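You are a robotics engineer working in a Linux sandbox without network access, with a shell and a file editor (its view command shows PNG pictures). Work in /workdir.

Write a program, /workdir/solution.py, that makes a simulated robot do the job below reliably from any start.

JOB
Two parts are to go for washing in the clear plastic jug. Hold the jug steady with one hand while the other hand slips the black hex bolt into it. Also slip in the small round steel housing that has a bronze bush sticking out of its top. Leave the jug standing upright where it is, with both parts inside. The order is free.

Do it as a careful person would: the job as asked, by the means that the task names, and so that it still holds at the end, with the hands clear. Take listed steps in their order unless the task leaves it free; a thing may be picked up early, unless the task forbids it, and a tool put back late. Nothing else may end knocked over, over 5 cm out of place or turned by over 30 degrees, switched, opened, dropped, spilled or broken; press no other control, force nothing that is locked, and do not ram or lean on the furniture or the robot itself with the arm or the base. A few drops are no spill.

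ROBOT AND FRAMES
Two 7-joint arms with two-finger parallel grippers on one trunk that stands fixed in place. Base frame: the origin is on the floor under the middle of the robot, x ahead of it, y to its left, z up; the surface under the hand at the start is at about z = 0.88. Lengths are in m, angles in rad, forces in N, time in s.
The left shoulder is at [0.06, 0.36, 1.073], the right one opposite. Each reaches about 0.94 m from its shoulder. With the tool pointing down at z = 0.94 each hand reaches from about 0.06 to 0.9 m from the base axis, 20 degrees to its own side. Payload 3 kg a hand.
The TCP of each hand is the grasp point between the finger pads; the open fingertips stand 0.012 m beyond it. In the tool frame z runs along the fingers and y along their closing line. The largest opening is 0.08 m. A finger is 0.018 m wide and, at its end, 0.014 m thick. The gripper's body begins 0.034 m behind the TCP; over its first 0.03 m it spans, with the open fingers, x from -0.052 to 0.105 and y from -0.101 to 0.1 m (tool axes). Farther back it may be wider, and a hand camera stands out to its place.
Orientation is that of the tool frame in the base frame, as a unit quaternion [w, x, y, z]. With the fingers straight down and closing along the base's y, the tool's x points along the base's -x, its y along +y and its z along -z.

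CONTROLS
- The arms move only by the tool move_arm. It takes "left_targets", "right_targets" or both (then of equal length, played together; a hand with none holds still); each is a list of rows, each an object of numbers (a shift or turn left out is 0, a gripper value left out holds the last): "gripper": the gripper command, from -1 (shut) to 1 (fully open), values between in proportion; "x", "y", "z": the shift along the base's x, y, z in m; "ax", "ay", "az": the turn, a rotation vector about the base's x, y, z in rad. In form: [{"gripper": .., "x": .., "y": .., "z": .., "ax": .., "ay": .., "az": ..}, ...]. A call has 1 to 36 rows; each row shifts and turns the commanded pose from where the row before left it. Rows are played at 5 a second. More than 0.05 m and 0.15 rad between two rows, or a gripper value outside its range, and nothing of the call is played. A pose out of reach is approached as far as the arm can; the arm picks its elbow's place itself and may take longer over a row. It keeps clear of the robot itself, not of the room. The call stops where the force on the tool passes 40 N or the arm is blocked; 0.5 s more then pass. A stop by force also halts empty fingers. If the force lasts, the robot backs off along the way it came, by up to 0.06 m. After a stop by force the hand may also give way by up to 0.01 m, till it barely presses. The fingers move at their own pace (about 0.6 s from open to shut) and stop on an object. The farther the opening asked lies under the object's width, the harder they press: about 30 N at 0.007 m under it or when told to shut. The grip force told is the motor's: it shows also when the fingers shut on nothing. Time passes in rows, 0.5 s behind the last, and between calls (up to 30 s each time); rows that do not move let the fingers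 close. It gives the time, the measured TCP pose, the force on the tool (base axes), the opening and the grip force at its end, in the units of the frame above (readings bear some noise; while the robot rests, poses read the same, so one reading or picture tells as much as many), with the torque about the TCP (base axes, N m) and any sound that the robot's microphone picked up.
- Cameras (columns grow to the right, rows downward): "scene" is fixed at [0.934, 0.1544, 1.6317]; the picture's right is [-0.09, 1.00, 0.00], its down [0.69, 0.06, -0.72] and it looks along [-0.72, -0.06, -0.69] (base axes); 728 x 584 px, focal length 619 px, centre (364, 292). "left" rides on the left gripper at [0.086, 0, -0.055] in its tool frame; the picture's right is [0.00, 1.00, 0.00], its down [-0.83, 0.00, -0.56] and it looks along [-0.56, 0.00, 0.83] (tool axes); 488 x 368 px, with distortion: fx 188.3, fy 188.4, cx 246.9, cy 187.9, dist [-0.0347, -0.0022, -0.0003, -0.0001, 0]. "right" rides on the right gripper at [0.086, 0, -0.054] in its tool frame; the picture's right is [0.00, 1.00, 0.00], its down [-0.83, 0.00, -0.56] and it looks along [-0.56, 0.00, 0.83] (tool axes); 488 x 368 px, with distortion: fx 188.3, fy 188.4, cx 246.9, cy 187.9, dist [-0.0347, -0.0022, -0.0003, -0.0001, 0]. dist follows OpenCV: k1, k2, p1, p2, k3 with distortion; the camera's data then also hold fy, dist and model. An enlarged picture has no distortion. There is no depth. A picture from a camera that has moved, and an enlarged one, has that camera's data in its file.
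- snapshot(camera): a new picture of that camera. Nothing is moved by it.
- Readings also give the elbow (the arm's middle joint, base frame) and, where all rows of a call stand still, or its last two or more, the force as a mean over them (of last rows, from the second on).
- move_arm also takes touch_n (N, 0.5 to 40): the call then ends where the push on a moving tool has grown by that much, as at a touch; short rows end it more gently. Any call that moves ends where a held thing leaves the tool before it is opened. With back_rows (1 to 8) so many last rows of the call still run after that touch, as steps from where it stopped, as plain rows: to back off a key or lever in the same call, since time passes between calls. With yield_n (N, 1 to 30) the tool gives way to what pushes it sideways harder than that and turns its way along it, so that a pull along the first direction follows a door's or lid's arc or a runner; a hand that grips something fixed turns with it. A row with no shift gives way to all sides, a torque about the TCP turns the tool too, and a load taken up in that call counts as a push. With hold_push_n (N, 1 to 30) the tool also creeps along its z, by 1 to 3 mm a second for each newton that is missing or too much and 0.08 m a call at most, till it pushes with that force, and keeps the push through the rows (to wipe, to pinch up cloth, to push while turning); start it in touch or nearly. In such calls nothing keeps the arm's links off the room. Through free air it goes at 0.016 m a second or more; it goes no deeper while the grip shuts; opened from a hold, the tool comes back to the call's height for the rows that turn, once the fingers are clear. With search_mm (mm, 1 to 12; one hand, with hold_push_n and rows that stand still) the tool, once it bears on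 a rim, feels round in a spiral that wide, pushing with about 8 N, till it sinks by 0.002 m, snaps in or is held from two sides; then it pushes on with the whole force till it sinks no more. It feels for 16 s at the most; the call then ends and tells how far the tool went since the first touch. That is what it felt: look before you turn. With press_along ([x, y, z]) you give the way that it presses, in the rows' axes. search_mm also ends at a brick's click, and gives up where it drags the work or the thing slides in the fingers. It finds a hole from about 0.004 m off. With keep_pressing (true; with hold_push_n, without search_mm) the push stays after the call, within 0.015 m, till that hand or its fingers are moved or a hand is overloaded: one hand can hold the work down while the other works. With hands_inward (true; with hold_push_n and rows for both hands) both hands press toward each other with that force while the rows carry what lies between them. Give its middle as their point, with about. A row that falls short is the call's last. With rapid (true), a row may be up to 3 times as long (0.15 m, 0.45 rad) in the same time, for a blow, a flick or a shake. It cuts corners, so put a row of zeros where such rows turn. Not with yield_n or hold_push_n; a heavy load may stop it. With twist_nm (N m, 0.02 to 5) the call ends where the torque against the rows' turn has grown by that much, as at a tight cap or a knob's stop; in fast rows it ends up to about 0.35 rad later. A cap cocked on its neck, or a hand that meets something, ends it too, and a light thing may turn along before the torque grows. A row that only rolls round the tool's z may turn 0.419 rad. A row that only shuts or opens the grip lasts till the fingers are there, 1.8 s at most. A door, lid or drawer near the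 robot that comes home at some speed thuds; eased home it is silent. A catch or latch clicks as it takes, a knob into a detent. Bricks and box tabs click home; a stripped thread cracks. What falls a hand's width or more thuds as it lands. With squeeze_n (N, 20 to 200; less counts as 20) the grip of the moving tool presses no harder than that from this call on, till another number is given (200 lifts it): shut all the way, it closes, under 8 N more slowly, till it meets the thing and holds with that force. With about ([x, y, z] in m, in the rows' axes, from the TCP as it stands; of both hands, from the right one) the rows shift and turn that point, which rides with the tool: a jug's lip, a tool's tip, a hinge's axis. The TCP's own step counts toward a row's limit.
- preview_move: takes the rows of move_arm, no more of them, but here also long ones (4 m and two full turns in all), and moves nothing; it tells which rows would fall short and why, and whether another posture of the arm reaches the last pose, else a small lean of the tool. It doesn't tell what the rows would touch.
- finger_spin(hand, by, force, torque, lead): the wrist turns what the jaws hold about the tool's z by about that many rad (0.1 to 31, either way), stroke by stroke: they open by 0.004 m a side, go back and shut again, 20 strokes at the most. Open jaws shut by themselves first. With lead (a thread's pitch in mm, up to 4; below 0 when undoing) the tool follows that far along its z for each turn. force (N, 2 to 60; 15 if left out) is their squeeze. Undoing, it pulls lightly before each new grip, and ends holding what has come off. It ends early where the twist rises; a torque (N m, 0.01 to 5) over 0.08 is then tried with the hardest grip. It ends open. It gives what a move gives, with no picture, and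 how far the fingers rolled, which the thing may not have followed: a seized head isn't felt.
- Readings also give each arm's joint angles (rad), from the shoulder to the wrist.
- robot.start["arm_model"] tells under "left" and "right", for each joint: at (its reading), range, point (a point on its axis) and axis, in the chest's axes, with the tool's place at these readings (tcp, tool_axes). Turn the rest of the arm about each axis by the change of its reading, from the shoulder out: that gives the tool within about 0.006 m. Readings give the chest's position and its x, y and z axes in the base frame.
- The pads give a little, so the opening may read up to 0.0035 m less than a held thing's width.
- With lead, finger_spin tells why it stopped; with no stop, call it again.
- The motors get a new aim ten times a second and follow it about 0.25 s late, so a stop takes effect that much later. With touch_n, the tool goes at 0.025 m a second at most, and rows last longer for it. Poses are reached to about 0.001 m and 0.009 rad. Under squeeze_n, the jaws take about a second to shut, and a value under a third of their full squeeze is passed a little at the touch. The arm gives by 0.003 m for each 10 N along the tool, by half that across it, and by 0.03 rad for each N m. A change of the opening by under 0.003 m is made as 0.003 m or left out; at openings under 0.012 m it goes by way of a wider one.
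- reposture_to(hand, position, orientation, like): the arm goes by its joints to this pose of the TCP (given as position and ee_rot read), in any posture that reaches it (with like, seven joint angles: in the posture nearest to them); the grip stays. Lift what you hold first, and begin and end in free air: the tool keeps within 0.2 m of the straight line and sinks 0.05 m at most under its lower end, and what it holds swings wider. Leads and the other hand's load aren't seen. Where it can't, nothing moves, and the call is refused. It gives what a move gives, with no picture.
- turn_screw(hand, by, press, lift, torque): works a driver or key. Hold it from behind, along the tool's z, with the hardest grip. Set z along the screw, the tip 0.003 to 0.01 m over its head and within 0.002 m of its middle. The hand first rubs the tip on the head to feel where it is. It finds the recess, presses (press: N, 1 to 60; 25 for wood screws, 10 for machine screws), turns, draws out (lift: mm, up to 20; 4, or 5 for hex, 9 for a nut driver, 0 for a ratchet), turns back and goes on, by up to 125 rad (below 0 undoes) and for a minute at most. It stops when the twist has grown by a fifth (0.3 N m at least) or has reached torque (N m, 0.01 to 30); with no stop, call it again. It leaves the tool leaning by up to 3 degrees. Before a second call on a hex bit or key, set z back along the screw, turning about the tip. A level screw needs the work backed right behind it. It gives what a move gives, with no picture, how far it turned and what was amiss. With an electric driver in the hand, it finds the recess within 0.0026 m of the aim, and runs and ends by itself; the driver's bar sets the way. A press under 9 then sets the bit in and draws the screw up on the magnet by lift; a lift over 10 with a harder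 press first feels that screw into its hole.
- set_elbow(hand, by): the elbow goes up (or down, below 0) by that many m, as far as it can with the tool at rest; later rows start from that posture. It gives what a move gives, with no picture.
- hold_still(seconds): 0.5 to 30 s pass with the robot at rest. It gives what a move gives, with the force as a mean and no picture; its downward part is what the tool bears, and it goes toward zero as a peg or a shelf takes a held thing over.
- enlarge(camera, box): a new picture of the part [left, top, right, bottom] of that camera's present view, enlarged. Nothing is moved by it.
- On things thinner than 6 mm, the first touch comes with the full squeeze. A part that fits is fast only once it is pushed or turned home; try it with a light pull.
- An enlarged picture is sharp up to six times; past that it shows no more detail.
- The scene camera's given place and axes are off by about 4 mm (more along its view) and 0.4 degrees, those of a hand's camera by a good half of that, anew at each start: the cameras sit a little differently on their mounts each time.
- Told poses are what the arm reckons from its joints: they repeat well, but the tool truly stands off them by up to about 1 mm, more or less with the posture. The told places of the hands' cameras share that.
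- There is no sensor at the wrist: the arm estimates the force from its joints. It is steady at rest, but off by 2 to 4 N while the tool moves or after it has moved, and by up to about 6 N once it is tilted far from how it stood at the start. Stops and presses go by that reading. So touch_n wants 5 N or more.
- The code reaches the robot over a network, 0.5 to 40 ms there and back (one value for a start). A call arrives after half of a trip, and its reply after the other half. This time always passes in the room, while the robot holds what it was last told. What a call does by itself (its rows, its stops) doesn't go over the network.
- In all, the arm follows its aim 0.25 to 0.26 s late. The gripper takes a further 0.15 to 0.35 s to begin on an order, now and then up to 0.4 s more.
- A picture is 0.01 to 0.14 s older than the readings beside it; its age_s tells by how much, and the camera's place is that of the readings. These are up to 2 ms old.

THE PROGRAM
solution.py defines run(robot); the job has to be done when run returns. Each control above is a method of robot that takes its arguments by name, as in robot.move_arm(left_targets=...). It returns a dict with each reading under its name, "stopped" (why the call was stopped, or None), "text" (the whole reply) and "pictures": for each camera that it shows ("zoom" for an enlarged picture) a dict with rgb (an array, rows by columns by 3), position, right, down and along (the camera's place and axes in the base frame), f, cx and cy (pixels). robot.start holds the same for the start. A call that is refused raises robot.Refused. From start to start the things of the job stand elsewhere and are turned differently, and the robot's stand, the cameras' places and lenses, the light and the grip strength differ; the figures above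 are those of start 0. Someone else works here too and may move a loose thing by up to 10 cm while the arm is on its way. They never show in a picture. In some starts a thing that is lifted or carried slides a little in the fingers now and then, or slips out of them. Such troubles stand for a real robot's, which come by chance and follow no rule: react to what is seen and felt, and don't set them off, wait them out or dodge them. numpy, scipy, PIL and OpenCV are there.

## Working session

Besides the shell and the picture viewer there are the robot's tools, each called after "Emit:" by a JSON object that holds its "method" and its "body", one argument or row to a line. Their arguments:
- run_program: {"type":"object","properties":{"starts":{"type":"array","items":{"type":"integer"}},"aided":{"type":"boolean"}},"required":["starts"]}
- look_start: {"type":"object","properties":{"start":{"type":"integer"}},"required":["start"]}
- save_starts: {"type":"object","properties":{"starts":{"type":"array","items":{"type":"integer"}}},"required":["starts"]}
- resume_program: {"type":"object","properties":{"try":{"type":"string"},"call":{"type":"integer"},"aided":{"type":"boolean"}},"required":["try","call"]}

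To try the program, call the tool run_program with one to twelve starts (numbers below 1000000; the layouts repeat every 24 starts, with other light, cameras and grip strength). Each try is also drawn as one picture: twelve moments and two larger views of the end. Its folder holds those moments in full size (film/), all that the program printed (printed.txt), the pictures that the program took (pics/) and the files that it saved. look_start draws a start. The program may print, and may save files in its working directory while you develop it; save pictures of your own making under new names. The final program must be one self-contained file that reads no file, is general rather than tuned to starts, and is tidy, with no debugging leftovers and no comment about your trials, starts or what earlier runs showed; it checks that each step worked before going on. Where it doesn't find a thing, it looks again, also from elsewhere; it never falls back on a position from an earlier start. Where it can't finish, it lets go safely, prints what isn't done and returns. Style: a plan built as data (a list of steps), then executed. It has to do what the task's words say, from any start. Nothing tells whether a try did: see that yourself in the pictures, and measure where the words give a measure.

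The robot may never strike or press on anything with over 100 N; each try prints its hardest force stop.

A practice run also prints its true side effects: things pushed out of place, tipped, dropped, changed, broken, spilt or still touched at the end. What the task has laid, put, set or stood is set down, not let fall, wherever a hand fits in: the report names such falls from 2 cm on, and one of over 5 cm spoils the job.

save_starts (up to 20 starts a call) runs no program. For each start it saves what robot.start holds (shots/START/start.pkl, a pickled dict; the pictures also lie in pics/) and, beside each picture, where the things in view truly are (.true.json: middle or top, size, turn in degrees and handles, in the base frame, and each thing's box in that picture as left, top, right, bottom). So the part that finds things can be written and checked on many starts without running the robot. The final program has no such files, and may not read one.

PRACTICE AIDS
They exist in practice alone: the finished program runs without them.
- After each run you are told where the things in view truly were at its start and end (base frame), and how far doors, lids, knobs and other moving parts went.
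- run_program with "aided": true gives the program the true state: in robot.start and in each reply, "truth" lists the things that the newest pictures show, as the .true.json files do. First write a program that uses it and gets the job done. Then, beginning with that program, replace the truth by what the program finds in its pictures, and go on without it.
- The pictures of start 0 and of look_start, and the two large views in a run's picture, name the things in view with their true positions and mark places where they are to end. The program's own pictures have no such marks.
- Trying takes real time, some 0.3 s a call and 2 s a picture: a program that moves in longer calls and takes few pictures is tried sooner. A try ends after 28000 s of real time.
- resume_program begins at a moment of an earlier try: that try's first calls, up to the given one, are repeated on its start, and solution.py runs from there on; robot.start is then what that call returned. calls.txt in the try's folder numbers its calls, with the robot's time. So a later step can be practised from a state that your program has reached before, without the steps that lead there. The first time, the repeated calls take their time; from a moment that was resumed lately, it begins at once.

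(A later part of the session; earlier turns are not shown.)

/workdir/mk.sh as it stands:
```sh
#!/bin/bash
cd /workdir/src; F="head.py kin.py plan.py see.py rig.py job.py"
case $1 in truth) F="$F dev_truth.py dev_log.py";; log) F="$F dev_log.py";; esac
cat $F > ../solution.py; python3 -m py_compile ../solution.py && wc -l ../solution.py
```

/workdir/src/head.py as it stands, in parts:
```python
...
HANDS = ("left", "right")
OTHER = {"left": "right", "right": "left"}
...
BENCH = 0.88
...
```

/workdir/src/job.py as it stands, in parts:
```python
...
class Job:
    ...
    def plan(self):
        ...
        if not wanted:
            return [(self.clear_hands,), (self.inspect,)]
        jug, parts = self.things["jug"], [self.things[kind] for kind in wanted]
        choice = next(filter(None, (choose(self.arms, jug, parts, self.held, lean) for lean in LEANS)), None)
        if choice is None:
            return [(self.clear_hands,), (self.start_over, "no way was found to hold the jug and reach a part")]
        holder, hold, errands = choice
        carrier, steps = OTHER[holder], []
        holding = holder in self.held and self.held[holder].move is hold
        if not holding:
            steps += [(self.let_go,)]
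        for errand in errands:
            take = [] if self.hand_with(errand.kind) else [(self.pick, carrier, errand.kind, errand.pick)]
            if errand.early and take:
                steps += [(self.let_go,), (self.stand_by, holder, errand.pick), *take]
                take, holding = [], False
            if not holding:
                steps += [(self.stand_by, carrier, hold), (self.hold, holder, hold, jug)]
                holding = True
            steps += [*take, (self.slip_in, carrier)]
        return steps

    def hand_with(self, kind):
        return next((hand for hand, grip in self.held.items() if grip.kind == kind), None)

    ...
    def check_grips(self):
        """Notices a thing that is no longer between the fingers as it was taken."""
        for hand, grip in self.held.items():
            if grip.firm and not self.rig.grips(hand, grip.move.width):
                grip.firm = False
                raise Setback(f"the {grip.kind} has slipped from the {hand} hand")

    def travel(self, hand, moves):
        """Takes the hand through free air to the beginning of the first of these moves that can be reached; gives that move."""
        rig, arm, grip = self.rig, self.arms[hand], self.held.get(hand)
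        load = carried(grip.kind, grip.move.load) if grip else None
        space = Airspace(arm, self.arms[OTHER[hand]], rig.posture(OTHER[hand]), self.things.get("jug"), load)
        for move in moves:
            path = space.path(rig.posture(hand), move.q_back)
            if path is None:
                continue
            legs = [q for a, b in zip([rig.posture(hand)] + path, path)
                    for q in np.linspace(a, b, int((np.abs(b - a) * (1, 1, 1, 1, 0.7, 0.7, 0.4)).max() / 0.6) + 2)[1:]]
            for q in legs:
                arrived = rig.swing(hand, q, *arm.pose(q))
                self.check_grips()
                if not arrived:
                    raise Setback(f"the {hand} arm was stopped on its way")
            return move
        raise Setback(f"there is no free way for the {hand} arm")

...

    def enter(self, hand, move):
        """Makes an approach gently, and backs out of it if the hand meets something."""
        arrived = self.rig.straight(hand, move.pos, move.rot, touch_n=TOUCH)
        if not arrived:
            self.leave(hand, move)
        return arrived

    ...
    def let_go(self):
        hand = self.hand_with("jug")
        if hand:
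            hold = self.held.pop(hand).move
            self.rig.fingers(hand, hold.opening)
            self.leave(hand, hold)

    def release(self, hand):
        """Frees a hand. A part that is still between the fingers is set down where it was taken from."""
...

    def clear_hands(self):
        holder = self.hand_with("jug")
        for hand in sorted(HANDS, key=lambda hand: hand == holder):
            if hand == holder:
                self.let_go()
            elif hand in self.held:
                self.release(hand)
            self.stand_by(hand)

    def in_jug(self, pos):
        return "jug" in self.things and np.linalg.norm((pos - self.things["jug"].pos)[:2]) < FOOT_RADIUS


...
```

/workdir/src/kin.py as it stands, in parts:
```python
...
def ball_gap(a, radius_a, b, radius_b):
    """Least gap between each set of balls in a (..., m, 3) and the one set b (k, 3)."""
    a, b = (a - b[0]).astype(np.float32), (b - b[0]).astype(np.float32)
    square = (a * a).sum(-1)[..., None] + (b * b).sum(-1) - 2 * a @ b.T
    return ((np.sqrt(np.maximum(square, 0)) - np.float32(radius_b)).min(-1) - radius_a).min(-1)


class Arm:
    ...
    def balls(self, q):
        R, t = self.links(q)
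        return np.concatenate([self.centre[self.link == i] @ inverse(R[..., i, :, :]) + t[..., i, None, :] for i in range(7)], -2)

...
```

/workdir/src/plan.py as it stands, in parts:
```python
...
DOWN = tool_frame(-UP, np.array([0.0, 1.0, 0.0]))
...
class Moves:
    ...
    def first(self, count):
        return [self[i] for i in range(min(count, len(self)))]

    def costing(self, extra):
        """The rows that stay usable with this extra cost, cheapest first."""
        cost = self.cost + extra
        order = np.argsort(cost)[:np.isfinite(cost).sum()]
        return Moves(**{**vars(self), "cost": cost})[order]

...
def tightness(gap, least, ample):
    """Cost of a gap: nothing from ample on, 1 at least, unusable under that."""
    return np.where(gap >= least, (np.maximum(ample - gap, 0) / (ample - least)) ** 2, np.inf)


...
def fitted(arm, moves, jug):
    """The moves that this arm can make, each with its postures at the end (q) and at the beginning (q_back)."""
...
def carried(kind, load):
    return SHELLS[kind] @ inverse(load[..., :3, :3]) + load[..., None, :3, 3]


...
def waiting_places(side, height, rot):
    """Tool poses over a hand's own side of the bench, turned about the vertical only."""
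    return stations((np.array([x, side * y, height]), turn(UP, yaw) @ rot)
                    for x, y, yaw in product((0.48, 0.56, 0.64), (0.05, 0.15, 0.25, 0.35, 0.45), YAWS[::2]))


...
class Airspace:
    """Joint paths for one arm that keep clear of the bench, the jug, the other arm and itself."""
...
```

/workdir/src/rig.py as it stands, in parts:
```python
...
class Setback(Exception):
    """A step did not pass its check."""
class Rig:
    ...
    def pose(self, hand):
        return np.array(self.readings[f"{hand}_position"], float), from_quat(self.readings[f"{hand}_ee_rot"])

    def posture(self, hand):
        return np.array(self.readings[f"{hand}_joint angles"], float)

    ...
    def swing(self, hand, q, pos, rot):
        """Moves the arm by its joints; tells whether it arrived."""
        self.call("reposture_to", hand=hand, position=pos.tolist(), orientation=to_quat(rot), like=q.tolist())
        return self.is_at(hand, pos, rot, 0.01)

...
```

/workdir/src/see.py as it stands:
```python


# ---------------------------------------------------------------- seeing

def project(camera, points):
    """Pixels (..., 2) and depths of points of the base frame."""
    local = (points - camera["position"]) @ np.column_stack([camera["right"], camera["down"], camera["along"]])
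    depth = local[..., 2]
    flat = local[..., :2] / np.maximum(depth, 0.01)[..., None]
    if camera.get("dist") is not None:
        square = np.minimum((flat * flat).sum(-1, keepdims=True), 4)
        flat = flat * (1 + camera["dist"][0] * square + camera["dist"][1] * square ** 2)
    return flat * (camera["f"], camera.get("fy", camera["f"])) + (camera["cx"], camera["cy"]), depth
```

```bash
cd /workdir; head -48 runs/012_start1/log.txt | cut -c1-260
```

```text
[0s c0] plan
     ['find', 'find', 'find'] 0.0s cpu
[0s c0] find jug
      truth measuring jug [0.767, -0.138, 0.952] -160.0 0 after enlarge
      truth hex bolt [0.562, 0.052, 0.888] 89.0 86 after enlarge
      truth bush housing [0.408, 0.183, 0.895] 135.0 0 after enlarge
[0s c1] find housing
[0s c2] find bolt
[0s c3] plan
     ['let_go', 'let_go', 'stand_by', 'pick', 'stand_by', 'hold', 'slip_in', 'let_go', 'stand_by', 'pick', 'stand_by', 'hold', 'slip_in'] 1.9s cpu
[0s c3] stand_by left pos[0.408 0.183 0.902] z[ 0.  0. -1.] w0.049 c0.1
[4s c4] pick right housing pos[0.408 0.183 0.902] z[ 0.  0. -1.] w0.049 c0.1
[9s c9] take right housing pos[0.408 0.183 0.902] z[ 0.  0. -1.] w0.049 c0.1
[9s c9] enter right pos[0.408 0.183 0.902] z[ 0.  0. -1.] w0.049 c0.1
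     width 0.0479 26.4
[16s c12] stand_by right pos[ 0.691 -0.166  0.992] z[ 0.81  0.3  -0.5 ] w0.022 c0.3
      ! reposture_to call 14 stopped (right hand): the held thing left the tool; the commanded pose is now the measured one heard: thud
stopped (right hand): the he {'left': ([0.6404, 0.4473, 1.2402], 0.08, [0.9, 0.7, 0.0]), 'right': ([0.5578, -0.1452, 1.054], 0.002, [2.2, -3.4, 0.1])}
Planning anew: the housing has slipped from the right hand.
[20s c14] plan
     ['release'] 0.0s cpu
[20s c14] release right
[22s c15] plan
     ['find'] 0.0s cpu
[22s c15] find housing
[26s c20] plan
     ['let_go', 'let_go', 'stand_by', 'pick', 'stand_by', 'hold', 'slip_in', 'let_go', 'stand_by', 'pick', 'stand_by', 'hold', 'slip_in'] 1.8s cpu
[26s c20] stand_by left pos[ 0.545 -0.105  0.902] z[ 0.  0. -1.] w0.049 c0.1
[30s c21] pick right housing pos[ 0.545 -0.105  0.902] z[ 0.  0. -1.] w0.049 c0.1
[35s c26] take right housing pos[ 0.545 -0.105  0.902] z[ 0.  0. -1.] w0.049 c0.1
[35s c26] enter right pos[ 0.545 -0.105  0.902] z[ 0.  0. -1.] w0.049 c0.1
     width 0.0478 25.8
[42s c29] stand_by right pos[ 0.691 -0.166  0.992] z[ 0.81  0.3  -0.5 ] w0.022 c0.3
[45s c31] hold left pos[ 0.691 -0.166  0.992] z[ 0.81  0.3  -0.5 ] w0.022 c0.3
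[54s c39] take left jug pos[ 0.691 -0.166  0.992] z[ 0.81  0.3  -0.5 ] w0.022 c0.3
[54s c39] enter left pos[ 0.691 -0.166  0.992] z[ 0.81  0.3  -0.5 ] w0.022 c0.3
     width 0.0218 18.5
[59s c41] slip_in right
[66s c47] enter right pos[ 0.782 -0.132  1.018] z[ 0.  0. -1.] w0.000 c1.0
      ! move_arm call 49 None heard: thud {'left': ([0.6912, -0.1651, 0.9916], 0.0218, [2.5, 1.6, -0.4]), 'right': ([0.7823, -0.1315, 1.0186], 0.0588, [-0.3, 0.3, -0.7])}
[77s c53] stand_by left pos[0.563 0.052 0.894] z[ 0.  0. -1.] w0.012 c0.1
Planning anew: there is no free way for the left arm.
[77s c53] plan
     ['let_go', 'stand_by', 'hold', 'pick', 'slip_in'] 1.5s cpu
[77s c53] stand_by left pos[ 0.692 -0.165  0.992] z[ 0.41  0.28 -0.87] w0.022 c0.2
Planning anew: there is no free way for the left arm.
[77s c53] plan
     ['let_go', 'stand_by', 'hold', 'pick', 'slip_in'] 1.3s cpu
```

View /workdir/runs/012_start1/film.png

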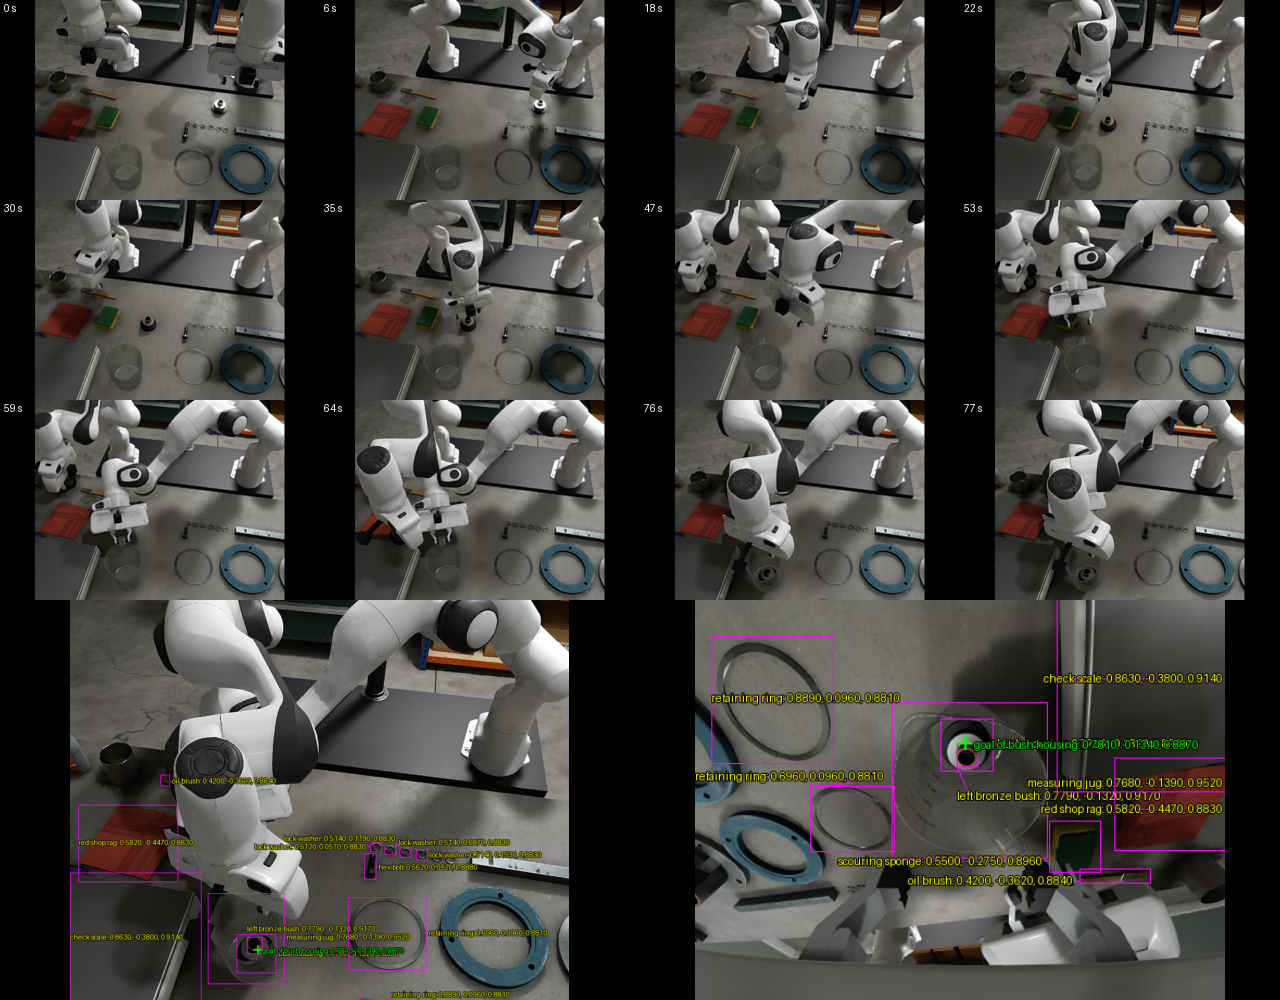

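```bash
cd /workdir; python3 - <<'E'
p=open('src/job.py').read()
old=p[p.index('    def travel(self'):p.index('    def enter(self')]
new='''    def travel(self, hand, moves, ask_room=True):
        """Takes the hand through free air to the beginning of the first of these moves that can be reached; gives that move."""
        rig, arm, grip, other = self.rig, self.arms[hand], self.held.get(hand), OTHER[hand]
        load = carried(grip.kind, grip.move.load) if grip else None
        space = Airspace(arm, self.arms[other], rig.posture(other), self.things.get("jug"), load)
        for move in moves:
            path = space.path(rig.posture(hand), move.q_back)
            if path is None:
                continue
            legs = [q for a, b in zip([rig.posture(hand)] + path, path)
                    for q in np.linspace(a, b, int((np.abs(b - a) * (1, 1, 1, 1, 0.7, 0.7, 0.4)).max() / 0.6) + 2)[1:]]
            for q in legs:
                arrived = rig.swing(hand, q, *arm.pose(q))
                self.check_grips()
                if not arrived:
                    raise Setback(f"the {hand} arm was stopped on its way")
            return move
        if not (ask_room and moves) or other == self.hand_with("jug"):
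            raise Setback(f"there is no free way for the {hand} arm")
        self.stand_by(other, moves[0], ask_room=False)
        return self.travel(hand, moves, ask_room=False)

    def go_near(self, hand, places, avoid=(), ask_room=True):
        """Goes to one of these places: a near one, well clear of the other arm, also in the postures to avoid."""
        arm, other = self.arms[hand], self.arms[OTHER[hand]]
        places = fitted(arm, places, self.things.get("jug"))
        if len(places):
            theirs = other.balls(np.array([self.rig.posture(OTHER[hand]), *avoid]))
            gap = np.min([ball_gap(places.balls[:, 0], arm.radius, balls, other.radius) for balls in theirs], 0)
            places = places.costing(4 * tightness(gap, 0.03, 0.2) + 0.3 * np.linalg.norm(places.q - self.rig.posture(hand), axis=1))
        self.travel(hand, places.first(3), ask_room)

    def stand_by(self, hand, move=None, ask_room=True):
        """Leaves the room to the other hand, and to the move that it is about to make."""
        pos, rot = self.rig.pose(hand)
        height, rot = (max(pos[2], BENCH + 0.12), rot) if hand in self.held else (BENCH + 0.36, DOWN)
        self.go_near(hand, waiting_places(self.arms[hand].side, height, rot), (move.q, move.q_back) if move else (), ask_room)

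'''
p=p.replace(old,new)
old=p[p.index("        holding = holder in self.held"):p.index("    def hand_with")]
new='''        holding = holder in self.held and self.held[holder].move is hold
        if not holding and self.hand_with("jug"):
            return [(self.make_room,)]
        for errand in errands:
            take = [] if self.hand_with(errand.kind) else [(self.pick, carrier, errand.kind, errand.pick)]
            if errand.early and take:
                steps += [(self.make_room,)] if holding else []
                steps += [(self.stand_by, holder, errand.pick), *take]
                take, holding = [], False
            if not holding:
                steps += [(self.stand_by, carrier, hold), (self.hold, holder, hold, jug)]
                holding = True
            steps += [*take, (self.slip_in, carrier)]
        return steps

'''
p=p.replace(old,new)
old=p[p.index("    def clear_hands"):p.index("    def in_jug")]
new='''    def make_room(self):
        """Takes the other hand away from the jug, and then lets go of it."""
        holder = self.hand_with("jug")
        if holder:
            try:
                self.stand_by(OTHER[holder])
            finally:
                self.let_go()

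    def clear_hands(self):
        for hand, grip in list(self.held.items()):
            if grip.kind != "jug":
                self.release(hand)
        holder = self.hand_with("jug")
        self.make_room()
        for hand in [holder] if holder else HANDS:
            self.stand_by(hand)

'''
p=p.replace(old,new)
open('src/job.py','w').write(p)
E
./mk.sh truth
```

```text
1107 ../solution.py
```

Emit:
{"method": "run_program", "body": {
  "starts": [1,6,7,8,9,10,11,12,23],
  "aided": true
}}

```text
start 1: the program ran to its end; ended at 154 s after 106 calls; force stops 1, the hardest at 43 N; side effects: washer was pushed out of place; picture: runs/013_start1/film.png
truly, at the start (base frame, m): measuring jug middle [0.767, -0.138, 0.952], turned -160.0 degrees; hex bolt middle [0.562, 0.052, 0.888], turned 89.0 degrees; bush housing middle [0.408, 0.183, 0.895], turned 135.0 degrees; scouring sponge middle [0.55, -0.275, 0.896]; lock washer middle [0.517, 0.184, 0.883], turned 178.0 degrees; lock washer middle [0.517, 0.212, 0.883], turned 147.0 degrees; lock washer middle [0.514, 0.153, 0.883], turned -142.0 degrees; lock washer middle [0.514, 0.119, 0.883], turned 75.0 degrees; left bronze bush middle [0.408, 0.183, 0.913], slid to 0.0 (shut 0.0, open 0.016); back-up plate middle [0.672, 0.289, 0.887], turned 90.0 degrees; lock washer middle [0.514, 0.087, 0.883], turned 22.0 degrees; retaining ring middle [0.696, 0.096, 0.881], turned 90.0 degrees; lock washer middle [0.512, 0.057, 0.883], turned -35.0 degrees; long shaft key middle [0.524, 0.398, 0.893], turned 89.0 degrees; red shop rag middle [0.582, -0.447, 0.883], its own corners [[0.655, -0.536, 0.883], [0.67, -0.379, 0.883], [0.514, -0.361, 0.886], [0.498, -0.517, 0.883]], 100% lying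 open; oil brush middle [0.42, -0.362, 0.884], turned -98.0 degrees
truly, at the end (base frame, m): measuring jug middle [0.767, -0.138, 0.952], turned -160.0 degrees; hex bolt middle [0.759, -0.146, 0.92], turned 47.0 degrees; bush housing middle [0.775, -0.133, 0.899], turned -74.0 degrees; scouring sponge middle [0.55, -0.275, 0.896]; lock washer middle [0.642, 0.171, 0.883], turned -32.0 degrees; retaining ring middle [0.699, 0.097, 0.881], turned 90.0 degrees; lock washer middle [0.517, 0.184, 0.883], turned 178.0 degrees; back-up plate middle [0.672, 0.289, 0.887], turned 90.0 degrees; lock washer middle [0.517, 0.212, 0.883], turned 147.0 degrees; lock washer middle [0.514, 0.087, 0.883], turned 22.0 degrees; lock washer middle [0.502, 0.115, 0.883], turned 73.0 degrees; lock washer middle [0.512, 0.057, 0.883], turned -35.0 degrees; oil brush middle [0.42, -0.362, 0.884], turned -98.0 degrees; left bronze bush middle [0.775, -0.133, 0.917], slid to 0.0 (shut 0.0, open 0.016); red shop rag middle [0.582, -0.447, 0.883], its own corners [[0.655, -0.536, 0.883], [0.67, -0.379, 0.883], [0.514, -0.361, 0.886], [0.498, -0.517, 0.883]], 100% lying open; retaining ring middle [0.889, 0.096, 0.881], turned 90.0 degrees
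truly, parts that move: left bronze bush slides from 0 (shut) to 16 (open) mm: 0 at the start, 0 to 0 on the way, 0 at the end; scale tare key slides from 0 (shut) to 2 (open) mm: -0 at the start, -0 to -0 on the way, -0 at the end; scale power key slides from 0 (shut) to 2 (open) mm: -0 at the start, -0 to -0 on the way, -0 at the end
housing has slipped from right hand.
housing has slipped from right hand.
housing has slipped from left hand.
cpu 11 real 247 finished True

start 6: the program ran to its end; ended at 85 s after 57 calls; force stops 0; side effects: none; picture: runs/013_start6/film.png
truly, at the start (base frame, m): measuring jug middle [0.717, -0.114, 0.952], turned -14.0 degrees; hex bolt middle [0.662, 0.002, 0.888], turned 89.0 degrees; bush housing middle [0.487, 0.159, 0.895], turned 83.0 degrees; left bronze bush middle [0.487, 0.159, 0.913], slid to 0.0 (shut 0.0, open 0.016); scouring sponge middle [0.65, -0.325, 0.896]
truly, at the end (base frame, m): measuring jug middle [0.717, -0.122, 0.952], turned -7.0 degrees; hex bolt middle [0.731, -0.105, 0.9], turned -103.0 degrees; bush housing middle [0.705, -0.121, 0.899], turned 166.0 degrees; scouring sponge middle [0.65, -0.325, 0.896]; left bronze bush middle [0.705, -0.121, 0.917], slid to 0.0 (shut 0.0, open 0.016); lock washer middle [0.617, 0.161, 0.883], turned 147.0 degrees; lock washer middle [0.617, 0.133, 0.883], turned 178.0 degrees; lock washer middle [0.615, 0.103, 0.883], turned -142.0 degrees; lock washer middle [0.614, 0.069, 0.883], turned 75.0 degrees; lock washer middle [0.614, 0.037, 0.883], turned 22.0 degrees; lock washer middle [0.612, 0.007, 0.883], turned -35.0 degrees; long shaft key middle [0.624, 0.348, 0.893], turned 89.0 degrees; oil brush middle [0.52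, -0.412, 0.884], turned -98.0 degrees; back-up plate middle [0.772, 0.239, 0.887], turned 90.0 degrees; red shop rag middle [0.682, -0.497, 0.883], its own corners [[0.754, -0.586, 0.883], [0.77, -0.429, 0.883], [0.614, -0.412, 0.886], [0.598, -0.568, 0.883]], 100% lying open; retaining ring middle [0.796, 0.046, 0.881], turned 90.0 degrees
truly, parts that move: left bronze bush slides from 0 (shut) to 16 (open) mm: 0 at the start, 0 to 0 on the way, 0 at the end
cpu 3 real 112 finished True

start 7: the program ran to its end; ended at 331 s after 412 calls; force stops 0; side effects: none; picture: runs/013_start7/film.png
truly, at the start (base frame, m): measuring jug middle [0.73, -0.115, 0.952], turned 180.0 degrees; hex bolt middle [0.612, 0.052, 0.888], turned 89.0 degrees; bush housing middle [0.418, 0.128, 0.895], turned -45.0 degrees; lock washer middle [0.567, 0.212, 0.883], turned 147.0 degrees; scouring sponge middle [0.6, -0.275, 0.896]; lock washer middle [0.567, 0.184, 0.883], turned 178.0 degrees; long shaft key middle [0.574, 0.398, 0.893], turned 89.0 degrees; lock washer middle [0.564, 0.153, 0.883], turned -142.0 degrees; back-up plate middle [0.722, 0.289, 0.887], turned 90.0 degrees; left bronze bush middle [0.418, 0.128, 0.913], slid to 0.0 (shut 0.0, open 0.016); lock washer middle [0.564, 0.119, 0.883], turned 75.0 degrees; lock washer middle [0.564, 0.087, 0.883], turned 22.0 degrees; oil brush middle [0.47, -0.362, 0.884], turned -98.0 degrees
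truly, at the end (base frame, m): measuring jug middle [0.73, -0.115, 0.952], turned 180.0 degrees; hex bolt middle [0.612, 0.052, 0.888], turned 89.0 degrees; bush housing middle [0.61, -0.168, 0.911], turned -157.0 degrees; long shaft key middle [0.574, 0.398, 0.893], turned 89.0 degrees; left bronze bush middle [0.61, -0.168, 0.892], slid to 0.0 (shut 0.0, open 0.016); scouring sponge middle [0.6, -0.275, 0.896]; flanged taper bushing middle [0.728, 0.5, 0.919], turned 90.0 degrees; lock washer middle [0.562, 0.058, 0.883], turned -35.0 degrees; back-up plate middle [0.722, 0.289, 0.887], turned 90.0 degrees; oil brush middle [0.47, -0.362, 0.884], turned -98.0 degrees; lock washer middle [0.564, 0.087, 0.883], turned 22.0 degrees; lock washer middle [0.567, 0.212, 0.883], turned 147.0 degrees; lock washer middle [0.567, 0.184, 0.883], turned 178.0 degrees; lock washer middle [0.564, 0.119, 0.883], turned 75.0 degrees
truly, parts that move: left bronze bush slides from 0 (shut) to 16 (open) mm: 0 at the start, 0 to 0 on the way, 0 at the end
housing has slipped from right hand.
no way was found to hold jug and reach a part.
no way was found to hold jug and reach a part.
no way was found to hold jug and reach a part.
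no way was found to hold jug and reach a part.
no way was found to hold jug and reach a part.
no way was found to hold jug and reach a part.
no way was found to hold jug and reach a part.
no way was found to hold jug and reach a part.
no way was found to hold jug and reach a part.
no way was found to hold jug and reach a part.
no way was found to hold jug and reach a part.
no way was found to hold jug and reach a part.
no way was found to hold jug and reach a part.
no way was found to hold jug and reach a part.
no way was found to hold jug and reach a part.
no way was found to hold jug and reach a part.
no way was found to hold jug and reach a part.
no way was found to hold jug and reach a part.
no way was found to hold jug and reach a part.
no way was found to hold jug and reach a part.
no way was found to hold jug and reach a part.
no way was found to hold jug and reach a part.
no way was found to hold jug and reach a part.
no way was found to hold jug and reach a part.
cpu 60 real 557 finished False

start 8: the program ran to its end; ended at 105 s after 74 calls; force stops 0; side effects: none; picture: runs/013_start8/film.png
truly, at the start (base frame, m): measuring jug middle [0.47, -0.045, 0.952], turned 78.0 degrees; hex bolt middle [0.612, 0.102, 0.888], turned 89.0 degrees; bush housing middle [0.496, 0.333, 0.895], turned -49.0 degrees; left bronze bush middle [0.496, 0.333, 0.913], slid to 0.0 (shut 0.0, open 0.016); lock washer middle [0.567, 0.261, 0.883], turned 147.0 degrees; lock washer middle [0.567, 0.233, 0.883], turned 178.0 degrees
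truly, at the end (base frame, m): measuring jug middle [0.471, -0.046, 0.952], turned 77.0 degrees; hex bolt middle [0.455, -0.058, 0.936], turned 37.0 degrees; bush housing middle [0.464, -0.054, 0.899], turned 23.0 degrees; degreaser spray middle [0.45, -0.63, 0.992], turned 70.0 degrees; oil pot middle [0.46, -0.49, 0.917], turned 90.0 degrees; lock washer middle [0.564, 0.137, 0.883], turned 22.0 degrees; red shop rag middle [0.632, -0.397, 0.883], its own corners [[0.704, -0.486, 0.883], [0.72, -0.329, 0.883], [0.564, -0.312, 0.886], [0.548, -0.468, 0.883]], 100% lying open; lock washer middle [0.564, 0.169, 0.883], turned 75.0 degrees; lock washer middle [0.562, 0.107, 0.883], turned -35.0 degrees; lock washer middle [0.565, 0.203, 0.883], turned -142.0 degrees; lock washer middle [0.567, 0.233, 0.883], turned 178.0 degrees; left bronze bush middle [0.464, -0.054, 0.917], slid to 0.0 (shut 0.0, open 0.016); lock washer middle [0.567, 0.261, 0.883], turned 147.0 degrees; oil brush middle [0.47, -0.312, 0.884], turned -98.0 degrees; scouring sponge middle [0.6, -0.225, 0.896]; ink pad middle [0.77, -0.53, 0.888], turned 180.0 degrees
truly, parts that move: left bronze bush slides from 0 (shut) to 16 (open) mm: 0 at the start, 0 to 0 on the way, 0 at the end; degreaser spray trigger turns from 0 (shut) to 20 (open) degrees: -0 at the start, -0 to -0 on the way, -0 at the end
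right hand missed housing.
cpu 10 real 165 finished True

start 9: the program ran to its end; ended at 79 s after 57 calls; force stops 0; side effects: none; picture: runs/013_start9/film.png
truly, at the start (base frame, m): measuring jug middle [0.595, -0.1, 0.952], turned -173.0 degrees; hex bolt middle [0.612, 0.052, 0.888], turned 89.0 degrees; bush housing middle [0.457, 0.303, 0.895], turned -145.0 degrees; scouring sponge middle [0.6, -0.275, 0.896]; left bronze bush middle [0.457, 0.303, 0.913], slid to 0.0 (shut 0.0, open 0.016); lock washer middle [0.567, 0.212, 0.883], turned 147.0 degrees; long shaft key middle [0.574, 0.398, 0.893], turned 89.0 degrees; lock washer middle [0.562, 0.058, 0.883], turned -35.0 degrees; lock washer middle [0.567, 0.184, 0.883], turned 178.0 degrees; oil brush middle [0.47, -0.362, 0.884], turned -98.0 degrees; lock washer middle [0.564, 0.153, 0.883], turned -142.0 degrees; back-up plate middle [0.722, 0.289, 0.887], turned 90.0 degrees; lock washer middle [0.564, 0.087, 0.883], turned 22.0 degrees; lock washer middle [0.564, 0.119, 0.883], turned 75.0 degrees
truly, at the end (base frame, m): measuring jug middle [0.594, -0.101, 0.952], turned -173.0 degrees; hex bolt middle [0.608, -0.102, 0.936], turned -50.0 degrees; bush housing middle [0.604, -0.103, 0.899], turned -70.0 degrees; oil brush middle [0.47, -0.362, 0.884], turned -98.0 degrees; left bronze bush middle [0.604, -0.103, 0.917], slid to 0.0 (shut 0.0, open 0.016); lock washer middle [0.562, 0.058, 0.883], turned -35.0 degrees; lock washer middle [0.564, 0.087, 0.883], turned 22.0 degrees; scouring sponge middle [0.6, -0.275, 0.896]; lock washer middle [0.564, 0.119, 0.883], turned 75.0 degrees; retaining ring middle [0.746, 0.096, 0.881], turned 90.0 degrees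; lock washer middle [0.564, 0.153, 0.883], turned -142.0 degrees; oil pot middle [0.46, -0.54, 0.917], turned 90.0 degrees; lock washer middle [0.567, 0.184, 0.883], turned 178.0 degrees; red shop rag middle [0.632, -0.447, 0.883], its own corners [[0.705, -0.536, 0.883], [0.72, -0.379, 0.883], [0.564, -0.361, 0.886], [0.548, -0.517, 0.883]], 100% lying open; lock washer middle [0.567, 0.212, 0.883], turned 147.0 degrees; degreaser spray trigger middle [0.44, -0.709, 1.06], turned to -0.0 degrees (shut 0.0, open 20.0)
truly, parts that move: left bronze bush slides from 0 (shut) to 16 (open) mm: 0 at the start, 0 to 0 on the way, 0 at the end; degreaser spray trigger turns from 0 (shut) to 20 (open) degrees: -0 at the start, -0 to -0 on the way, -0 at the end
cpu 6 real 126 finished True

start 10: the program ran to its end; ended at 163 s after 168 calls; force stops 0; side effects: housing is still touched; picture: runs/013_start10/film.png
truly, at the start (base frame, m): measuring jug middle [0.749, -0.186, 0.952], turned -160.0 degrees; hex bolt middle [0.662, 0.002, 0.888], turned 89.0 degrees; bush housing middle [0.506, 0.026, 0.895], turned -111.0 degrees; oil brush middle [0.52, -0.412, 0.884], turned -98.0 degrees; scouring sponge middle [0.65, -0.325, 0.896]; left bronze bush middle [0.506, 0.026, 0.913], slid to 0.0 (shut 0.0, open 0.016); oil pot middle [0.51, -0.59, 0.917], turned 90.0 degrees; red shop rag middle [0.682, -0.497, 0.883], its own corners [[0.754, -0.586, 0.883], [0.77, -0.429, 0.883], [0.614, -0.412, 0.886], [0.598, -0.568, 0.883]], 100% lying open; lock washer middle [0.615, 0.103, 0.883], turned -142.0 degrees; lock washer middle [0.617, 0.133, 0.883], turned 178.0 degrees; lock washer middle [0.617, 0.161, 0.883], turned 147.0 degrees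; lock washer middle [0.614, 0.069, 0.883], turned 75.0 degrees; degreaser spray middle [0.5, -0.73, 0.992], turned 70.0 degrees; lock washer middle [0.614, 0.037, 0.883], turned 22.0 degrees; lock washer middle [0.612, 0.007, 0.883], turned -35.0 degrees
truly, at the end (base frame, m): measuring jug middle [0.749, -0.186, 0.952], turned -160.0 degrees; hex bolt middle [0.662, 0.002, 0.888], turned 89.0 degrees; bush housing middle [0.64, -0.45, 0.996], turned -82.0 degrees; left bronze bush middle [0.64, -0.45, 1.014], slid to 0.0 (shut 0.0, open 0.016); red shop rag middle [0.682, -0.497, 0.883], its own corners [[0.754, -0.586, 0.883], [0.77, -0.429, 0.883], [0.614, -0.412, 0.886], [0.598, -0.568, 0.883]], 100% lying open; scouring sponge middle [0.65, -0.325, 0.896]; oil brush middle [0.52, -0.412, 0.884], turned -98.0 degrees; oil pot middle [0.51, -0.59, 0.917], turned 90.0 degrees; ink pad middle [0.82, -0.63, 0.888], turned 180.0 degrees; lock washer middle [0.612, 0.007, 0.883], turned -35.0 degrees; lock washer middle [0.614, 0.037, 0.883], turned 22.0 degrees; retaining ring middle [0.796, 0.046, 0.881], turned 90.0 degrees; lock washer middle [0.614, 0.069, 0.883], turned 75.0 degrees; lock washer middle [0.615, 0.103, 0.883], turned -142.0 degrees; check scale middle [0.962, -0.43, 0.914], turned 90.0 degrees; lock washer middle [0.617, 0.133, 0.883], turned 178.0 degrees
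truly, parts that move: left bronze bush slides from 0 (shut) to 16 (open) mm: 0 at the start, 0 to 0 on the way, 0 at the end
right hand missed housing.
reposture_to was refused: it found no way there; nothing moved.
reposture_to was refused: it found no way there; nothing moved.
reposture_to was refused: it found no way there; nothing moved.
reposture_to was refused: it found no way there; nothing moved.
reposture_to was refused: it found no way there; nothing moved.
reposture_to was refused: it found no way there; nothing moved.
reposture_to was refused: it found no way there; nothing moved.
reposture_to was refused: it found no way there; nothing moved.
reposture_to was refused: it found no way there; nothing moved.
reposture_to was refused: it found no way there; nothing moved.
reposture_to was refused: it found no way there; nothing moved.
reposture_to was refused: it found no way there; nothing moved.
reposture_to was refused: it found no way there; nothing moved.
reposture_to was refused: it found no way there; nothing moved.
reposture_to was refused: it found no way there; nothing moved.
reposture_to was refused: it found no way there; nothing moved.
reposture_to was refused: it found no way there; nothing moved.
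reposture_to was refused: it found no way there; nothing moved.
reposture_to was refused: it found no way there; nothing moved.
reposture_to was refused: it found no way there; nothing moved.
reposture_to was refused: it found no way there; nothing moved.
reposture_to was refused: it found no way there; nothing moved.
reposture_to was refused: it found no way there; nothing moved.
reposture_to was refused: it found no way there; nothing moved.
cpu 35 real 266 finished False

start 11: the program ran to its end; ended at 180 s after 120 calls; force stops 0; side effects: none; picture: runs/013_start11/film.png
truly, at the start (base frame, m): measuring jug middle [0.701, -0.113, 0.952], turned 150.0 degrees; hex bolt middle [0.562, 0.052, 0.888], turned 89.0 degrees; bush housing middle [0.385, 0.173, 0.895], turned -109.0 degrees; lock washer middle [0.517, 0.212, 0.883], turned 147.0 degrees; lock washer middle [0.517, 0.184, 0.883], turned 178.0 degrees; left bronze bush middle [0.385, 0.173, 0.913], slid to 0.0 (shut 0.0, open 0.016); lock washer middle [0.514, 0.153, 0.883], turned -142.0 degrees; back-up plate middle [0.672, 0.289, 0.887], turned 90.0 degrees; long shaft key middle [0.524, 0.398, 0.893], turned 89.0 degrees; lock washer middle [0.514, 0.119, 0.883], turned 75.0 degrees; lock washer middle [0.514, 0.087, 0.883], turned 22.0 degrees; lock washer middle [0.512, 0.057, 0.883], turned -35.0 degrees; retaining ring middle [0.696, 0.096, 0.881], turned 90.0 degrees; scouring sponge middle [0.55, -0.275, 0.896]
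truly, at the end (base frame, m): measuring jug middle [0.704, -0.107, 0.952], turned 155.0 degrees; hex bolt middle [0.725, -0.075, 0.918], turned -174.0 degrees; bush housing middle [0.716, -0.114, 0.899], turned -62.0 degrees; scouring sponge middle [0.55, -0.275, 0.896]; left bronze bush middle [0.716, -0.114, 0.917], slid to 0.0 (shut 0.0, open 0.016); lock washer middle [0.514, 0.153, 0.883], turned -142.0 degrees; lock washer middle [0.514, 0.119, 0.883], turned 75.0 degrees; lock washer middle [0.517, 0.184, 0.883], turned 178.0 degrees; lock washer middle [0.514, 0.087, 0.883], turned 22.0 degrees; lock washer middle [0.517, 0.212, 0.883], turned 147.0 degrees; lock washer middle [0.512, 0.057, 0.883], turned -35.0 degrees; check scale middle [0.863, -0.38, 0.914], turned 90.0 degrees; red shop rag middle [0.582, -0.447, 0.883], its own corners [[0.655, -0.536, 0.883], [0.67, -0.379, 0.883], [0.514, -0.361, 0.886], [0.498, -0.517, 0.883]], 100% lying open; retaining ring middle [0.696, 0.096, 0.881], turned 90.0 degrees; back-up plate middle [0.672, 0.289, 0.887], turned 90.0 degrees; long shaft key middle [0.524, 0.398, 0.893], turned 89.0 degrees
truly, parts that move: left bronze bush slides from 0 (shut) to 16 (open) mm: 0 at the start, 0 to 0 on the way, 0 at the end; scale power key slides from 0 (shut) to 2 (open) mm: -0 at the start, -0 to -0 on the way, -0 at the end; scale tare key slides from 0 (shut) to 2 (open) mm: -0 at the start, -0 to -0 on the way, -0 at the end
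right hand met something on its way to housing.
cpu 11 real 260 finished True

start 12: the program ran to its end; ended at 315 s after 398 calls; force stops 0; side effects: none; picture: runs/013_start12/film.png
truly, at the start (base frame, m): measuring jug middle [0.743, -0.164, 0.952], turned -179.0 degrees; hex bolt middle [0.612, 0.002, 0.888], turned 89.0 degrees; bush housing middle [0.587, -0.161, 0.895], turned -130.0 degrees; lock washer middle [0.567, 0.133, 0.883], turned 178.0 degrees; lock washer middle [0.567, 0.161, 0.883], turned 147.0 degrees; lock washer middle [0.565, 0.103, 0.883], turned -142.0 degrees; lock washer middle [0.564, 0.069, 0.883], turned 75.0 degrees; lock washer middle [0.564, 0.037, 0.883], turned 22.0 degrees; lock washer middle [0.562, 0.007, 0.883], turned -35.0 degrees; back-up plate middle [0.722, 0.239, 0.887], turned 90.0 degrees; retaining ring middle [0.746, 0.046, 0.881], turned 90.0 degrees; long shaft key middle [0.574, 0.348, 0.893], turned 89.0 degrees; scouring sponge middle [0.6, -0.325, 0.896]
truly, at the end (base frame, m): measuring jug middle [0.743, -0.164, 0.952], turned -179.0 degrees; hex bolt middle [0.612, 0.002, 0.888], turned 89.0 degrees; bush housing middle [0.588, -0.171, 0.908], turned 88.0 degrees; left bronze bush middle [0.593, -0.155, 0.9], slid to 0.0 (shut 0.0, open 0.016); back-up plate middle [0.722, 0.239, 0.887], turned 90.0 degrees; long shaft key middle [0.574, 0.348, 0.893], turned 89.0 degrees; lock washer middle [0.567, 0.161, 0.883], turned 147.0 degrees; lock washer middle [0.567, 0.133, 0.883], turned 178.0 degrees; lock washer middle [0.565, 0.103, 0.883], turned -142.0 degrees; lock washer middle [0.562, 0.007, 0.883], turned -35.0 degrees; scouring sponge middle [0.6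, -0.325, 0.896]; flanged taper bushing middle [0.728, 0.45, 0.919], turned 90.0 degrees; lock washer middle [0.564, 0.069, 0.883], turned 75.0 degrees; lock washer middle [0.564, 0.037, 0.883], turned 22.0 degrees; retaining ring middle [0.746, 0.046, 0.881], turned 90.0 degrees; oil brush middle [0.47, -0.412, 0.884], turned -98.0 degrees
truly, parts that move: left bronze bush slides from 0 (shut) to 16 (open) mm: 0 at the start, 0 to 0 on the way, 0 at the end
housing has slipped from right hand.
right arm was stopped on its way.
no way was found to hold jug and reach a part.
no way was found to hold jug and reach a part.
no way was found to hold jug and reach a part.
no way was found to hold jug and reach a part.
no way was found to hold jug and reach a part.
no way was found to hold jug and reach a part.
no way was found to hold jug and reach a part.
no way was found to hold jug and reach a part.
no way was found to hold jug and reach a part.
no way was found to hold jug and reach a part.
no way was found to hold jug and reach a part.
no way was found to hold jug and reach a part.
no way was found to hold jug and reach a part.
no way was found to hold jug and reach a part.
no way was found to hold jug and reach a part.
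no way was found to hold jug and reach a part.
no way was found to hold jug and reach a part.
no way was found to hold jug and reach a part.
no way was found to hold jug and reach a part.
no way was found to hold jug and reach a part.
no way was found to hold jug and reach a part.
no way was found to hold jug and reach a part.
no way was found to hold jug and reach a part.
cpu 61 real 409 finished False

start 23: the program ran to its end; ended at 145 s after 98 calls; force stops 0; side effects: pad tipped; pad was pushed out of place; pad was dropped, not set down; picture: runs/013_start23/film.png
truly, at the start (base frame, m): measuring jug middle [0.79, -0.221, 0.952], turned -5.0 degrees; hex bolt middle [0.612, 0.002, 0.888], turned 89.0 degrees; bush housing middle [0.402, 0.096, 0.895], turned -37.0 degrees; lock washer middle [0.567, 0.133, 0.883], turned 178.0 degrees; lock washer middle [0.565, 0.103, 0.883], turned -142.0 degrees; lock washer middle [0.567, 0.161, 0.883], turned 147.0 degrees; lock washer middle [0.564, 0.069, 0.883], turned 75.0 degrees; left bronze bush middle [0.402, 0.096, 0.913], slid to 0.0 (shut 0.0, open 0.016); lock washer middle [0.564, 0.037, 0.883], turned 22.0 degrees; lock washer middle [0.562, 0.007, 0.883], turned -35.0 degrees; scouring sponge middle [0.6, -0.325, 0.896]; back-up plate middle [0.722, 0.239, 0.887], turned 90.0 degrees; retaining ring middle [0.746, 0.046, 0.881], turned 90.0 degrees; long shaft key middle [0.574, 0.348, 0.893], turned 89.0 degrees; oil brush middle [0.47, -0.412, 0.884], turned -98.0 degrees
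truly, at the end (base frame, m): measuring jug middle [0.789, -0.222, 0.952], turned -5.0 degrees; hex bolt middle [0.744, -0.236, 0.903], turned -159.0 degrees; bush housing middle [0.778, -0.228, 0.899], turned 36.0 degrees; red shop rag middle [0.632, -0.497, 0.883], its own corners [[0.704, -0.586, 0.883], [0.72, -0.429, 0.883], [0.564, -0.412, 0.886], [0.548, -0.568, 0.883]], 100% lying open; lock washer middle [0.567, 0.161, 0.883], turned 147.0 degrees; lock washer middle [0.567, 0.133, 0.883], turned 178.0 degrees; lock washer middle [0.565, 0.103, 0.883], turned -142.0 degrees; back-up plate middle [0.722, 0.239, 0.887], turned 90.0 degrees; lock washer middle [0.564, 0.069, 0.883], turned 75.0 degrees; lock washer middle [0.564, 0.037, 0.883], turned 22.0 degrees; retaining ring middle [0.746, 0.046, 0.881], turned 90.0 degrees; lock washer middle [0.562, 0.007, 0.883], turned -35.0 degrees; oil brush middle [0.47, -0.412, 0.884], turned -98.0 degrees; oil pot middle [0.46, -0.59, 0.917], turned 90.0 degrees; long shaft key middle [0.574, 0.348, 0.893], turned 89.0 degrees; ink pad middle [0.77, -0.63, 0.888], turned 180.0 degrees
truly, parts that move: left bronze bush slides from 0 (shut) to 16 (open) mm: 0 at the start, 0 to 0 on the way, 0 at the end; scale tare key slides from 0 (shut) to 2 (open) mm: -0 at the start, -0 to -0 on the way, -0 at the end; scale power key slides from 0 (shut) to 2 (open) mm: -0 at the start, -0 to -0 on the way, -0 at the end
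housing has slipped from right hand.
cpu 9 real 271 finished True
```

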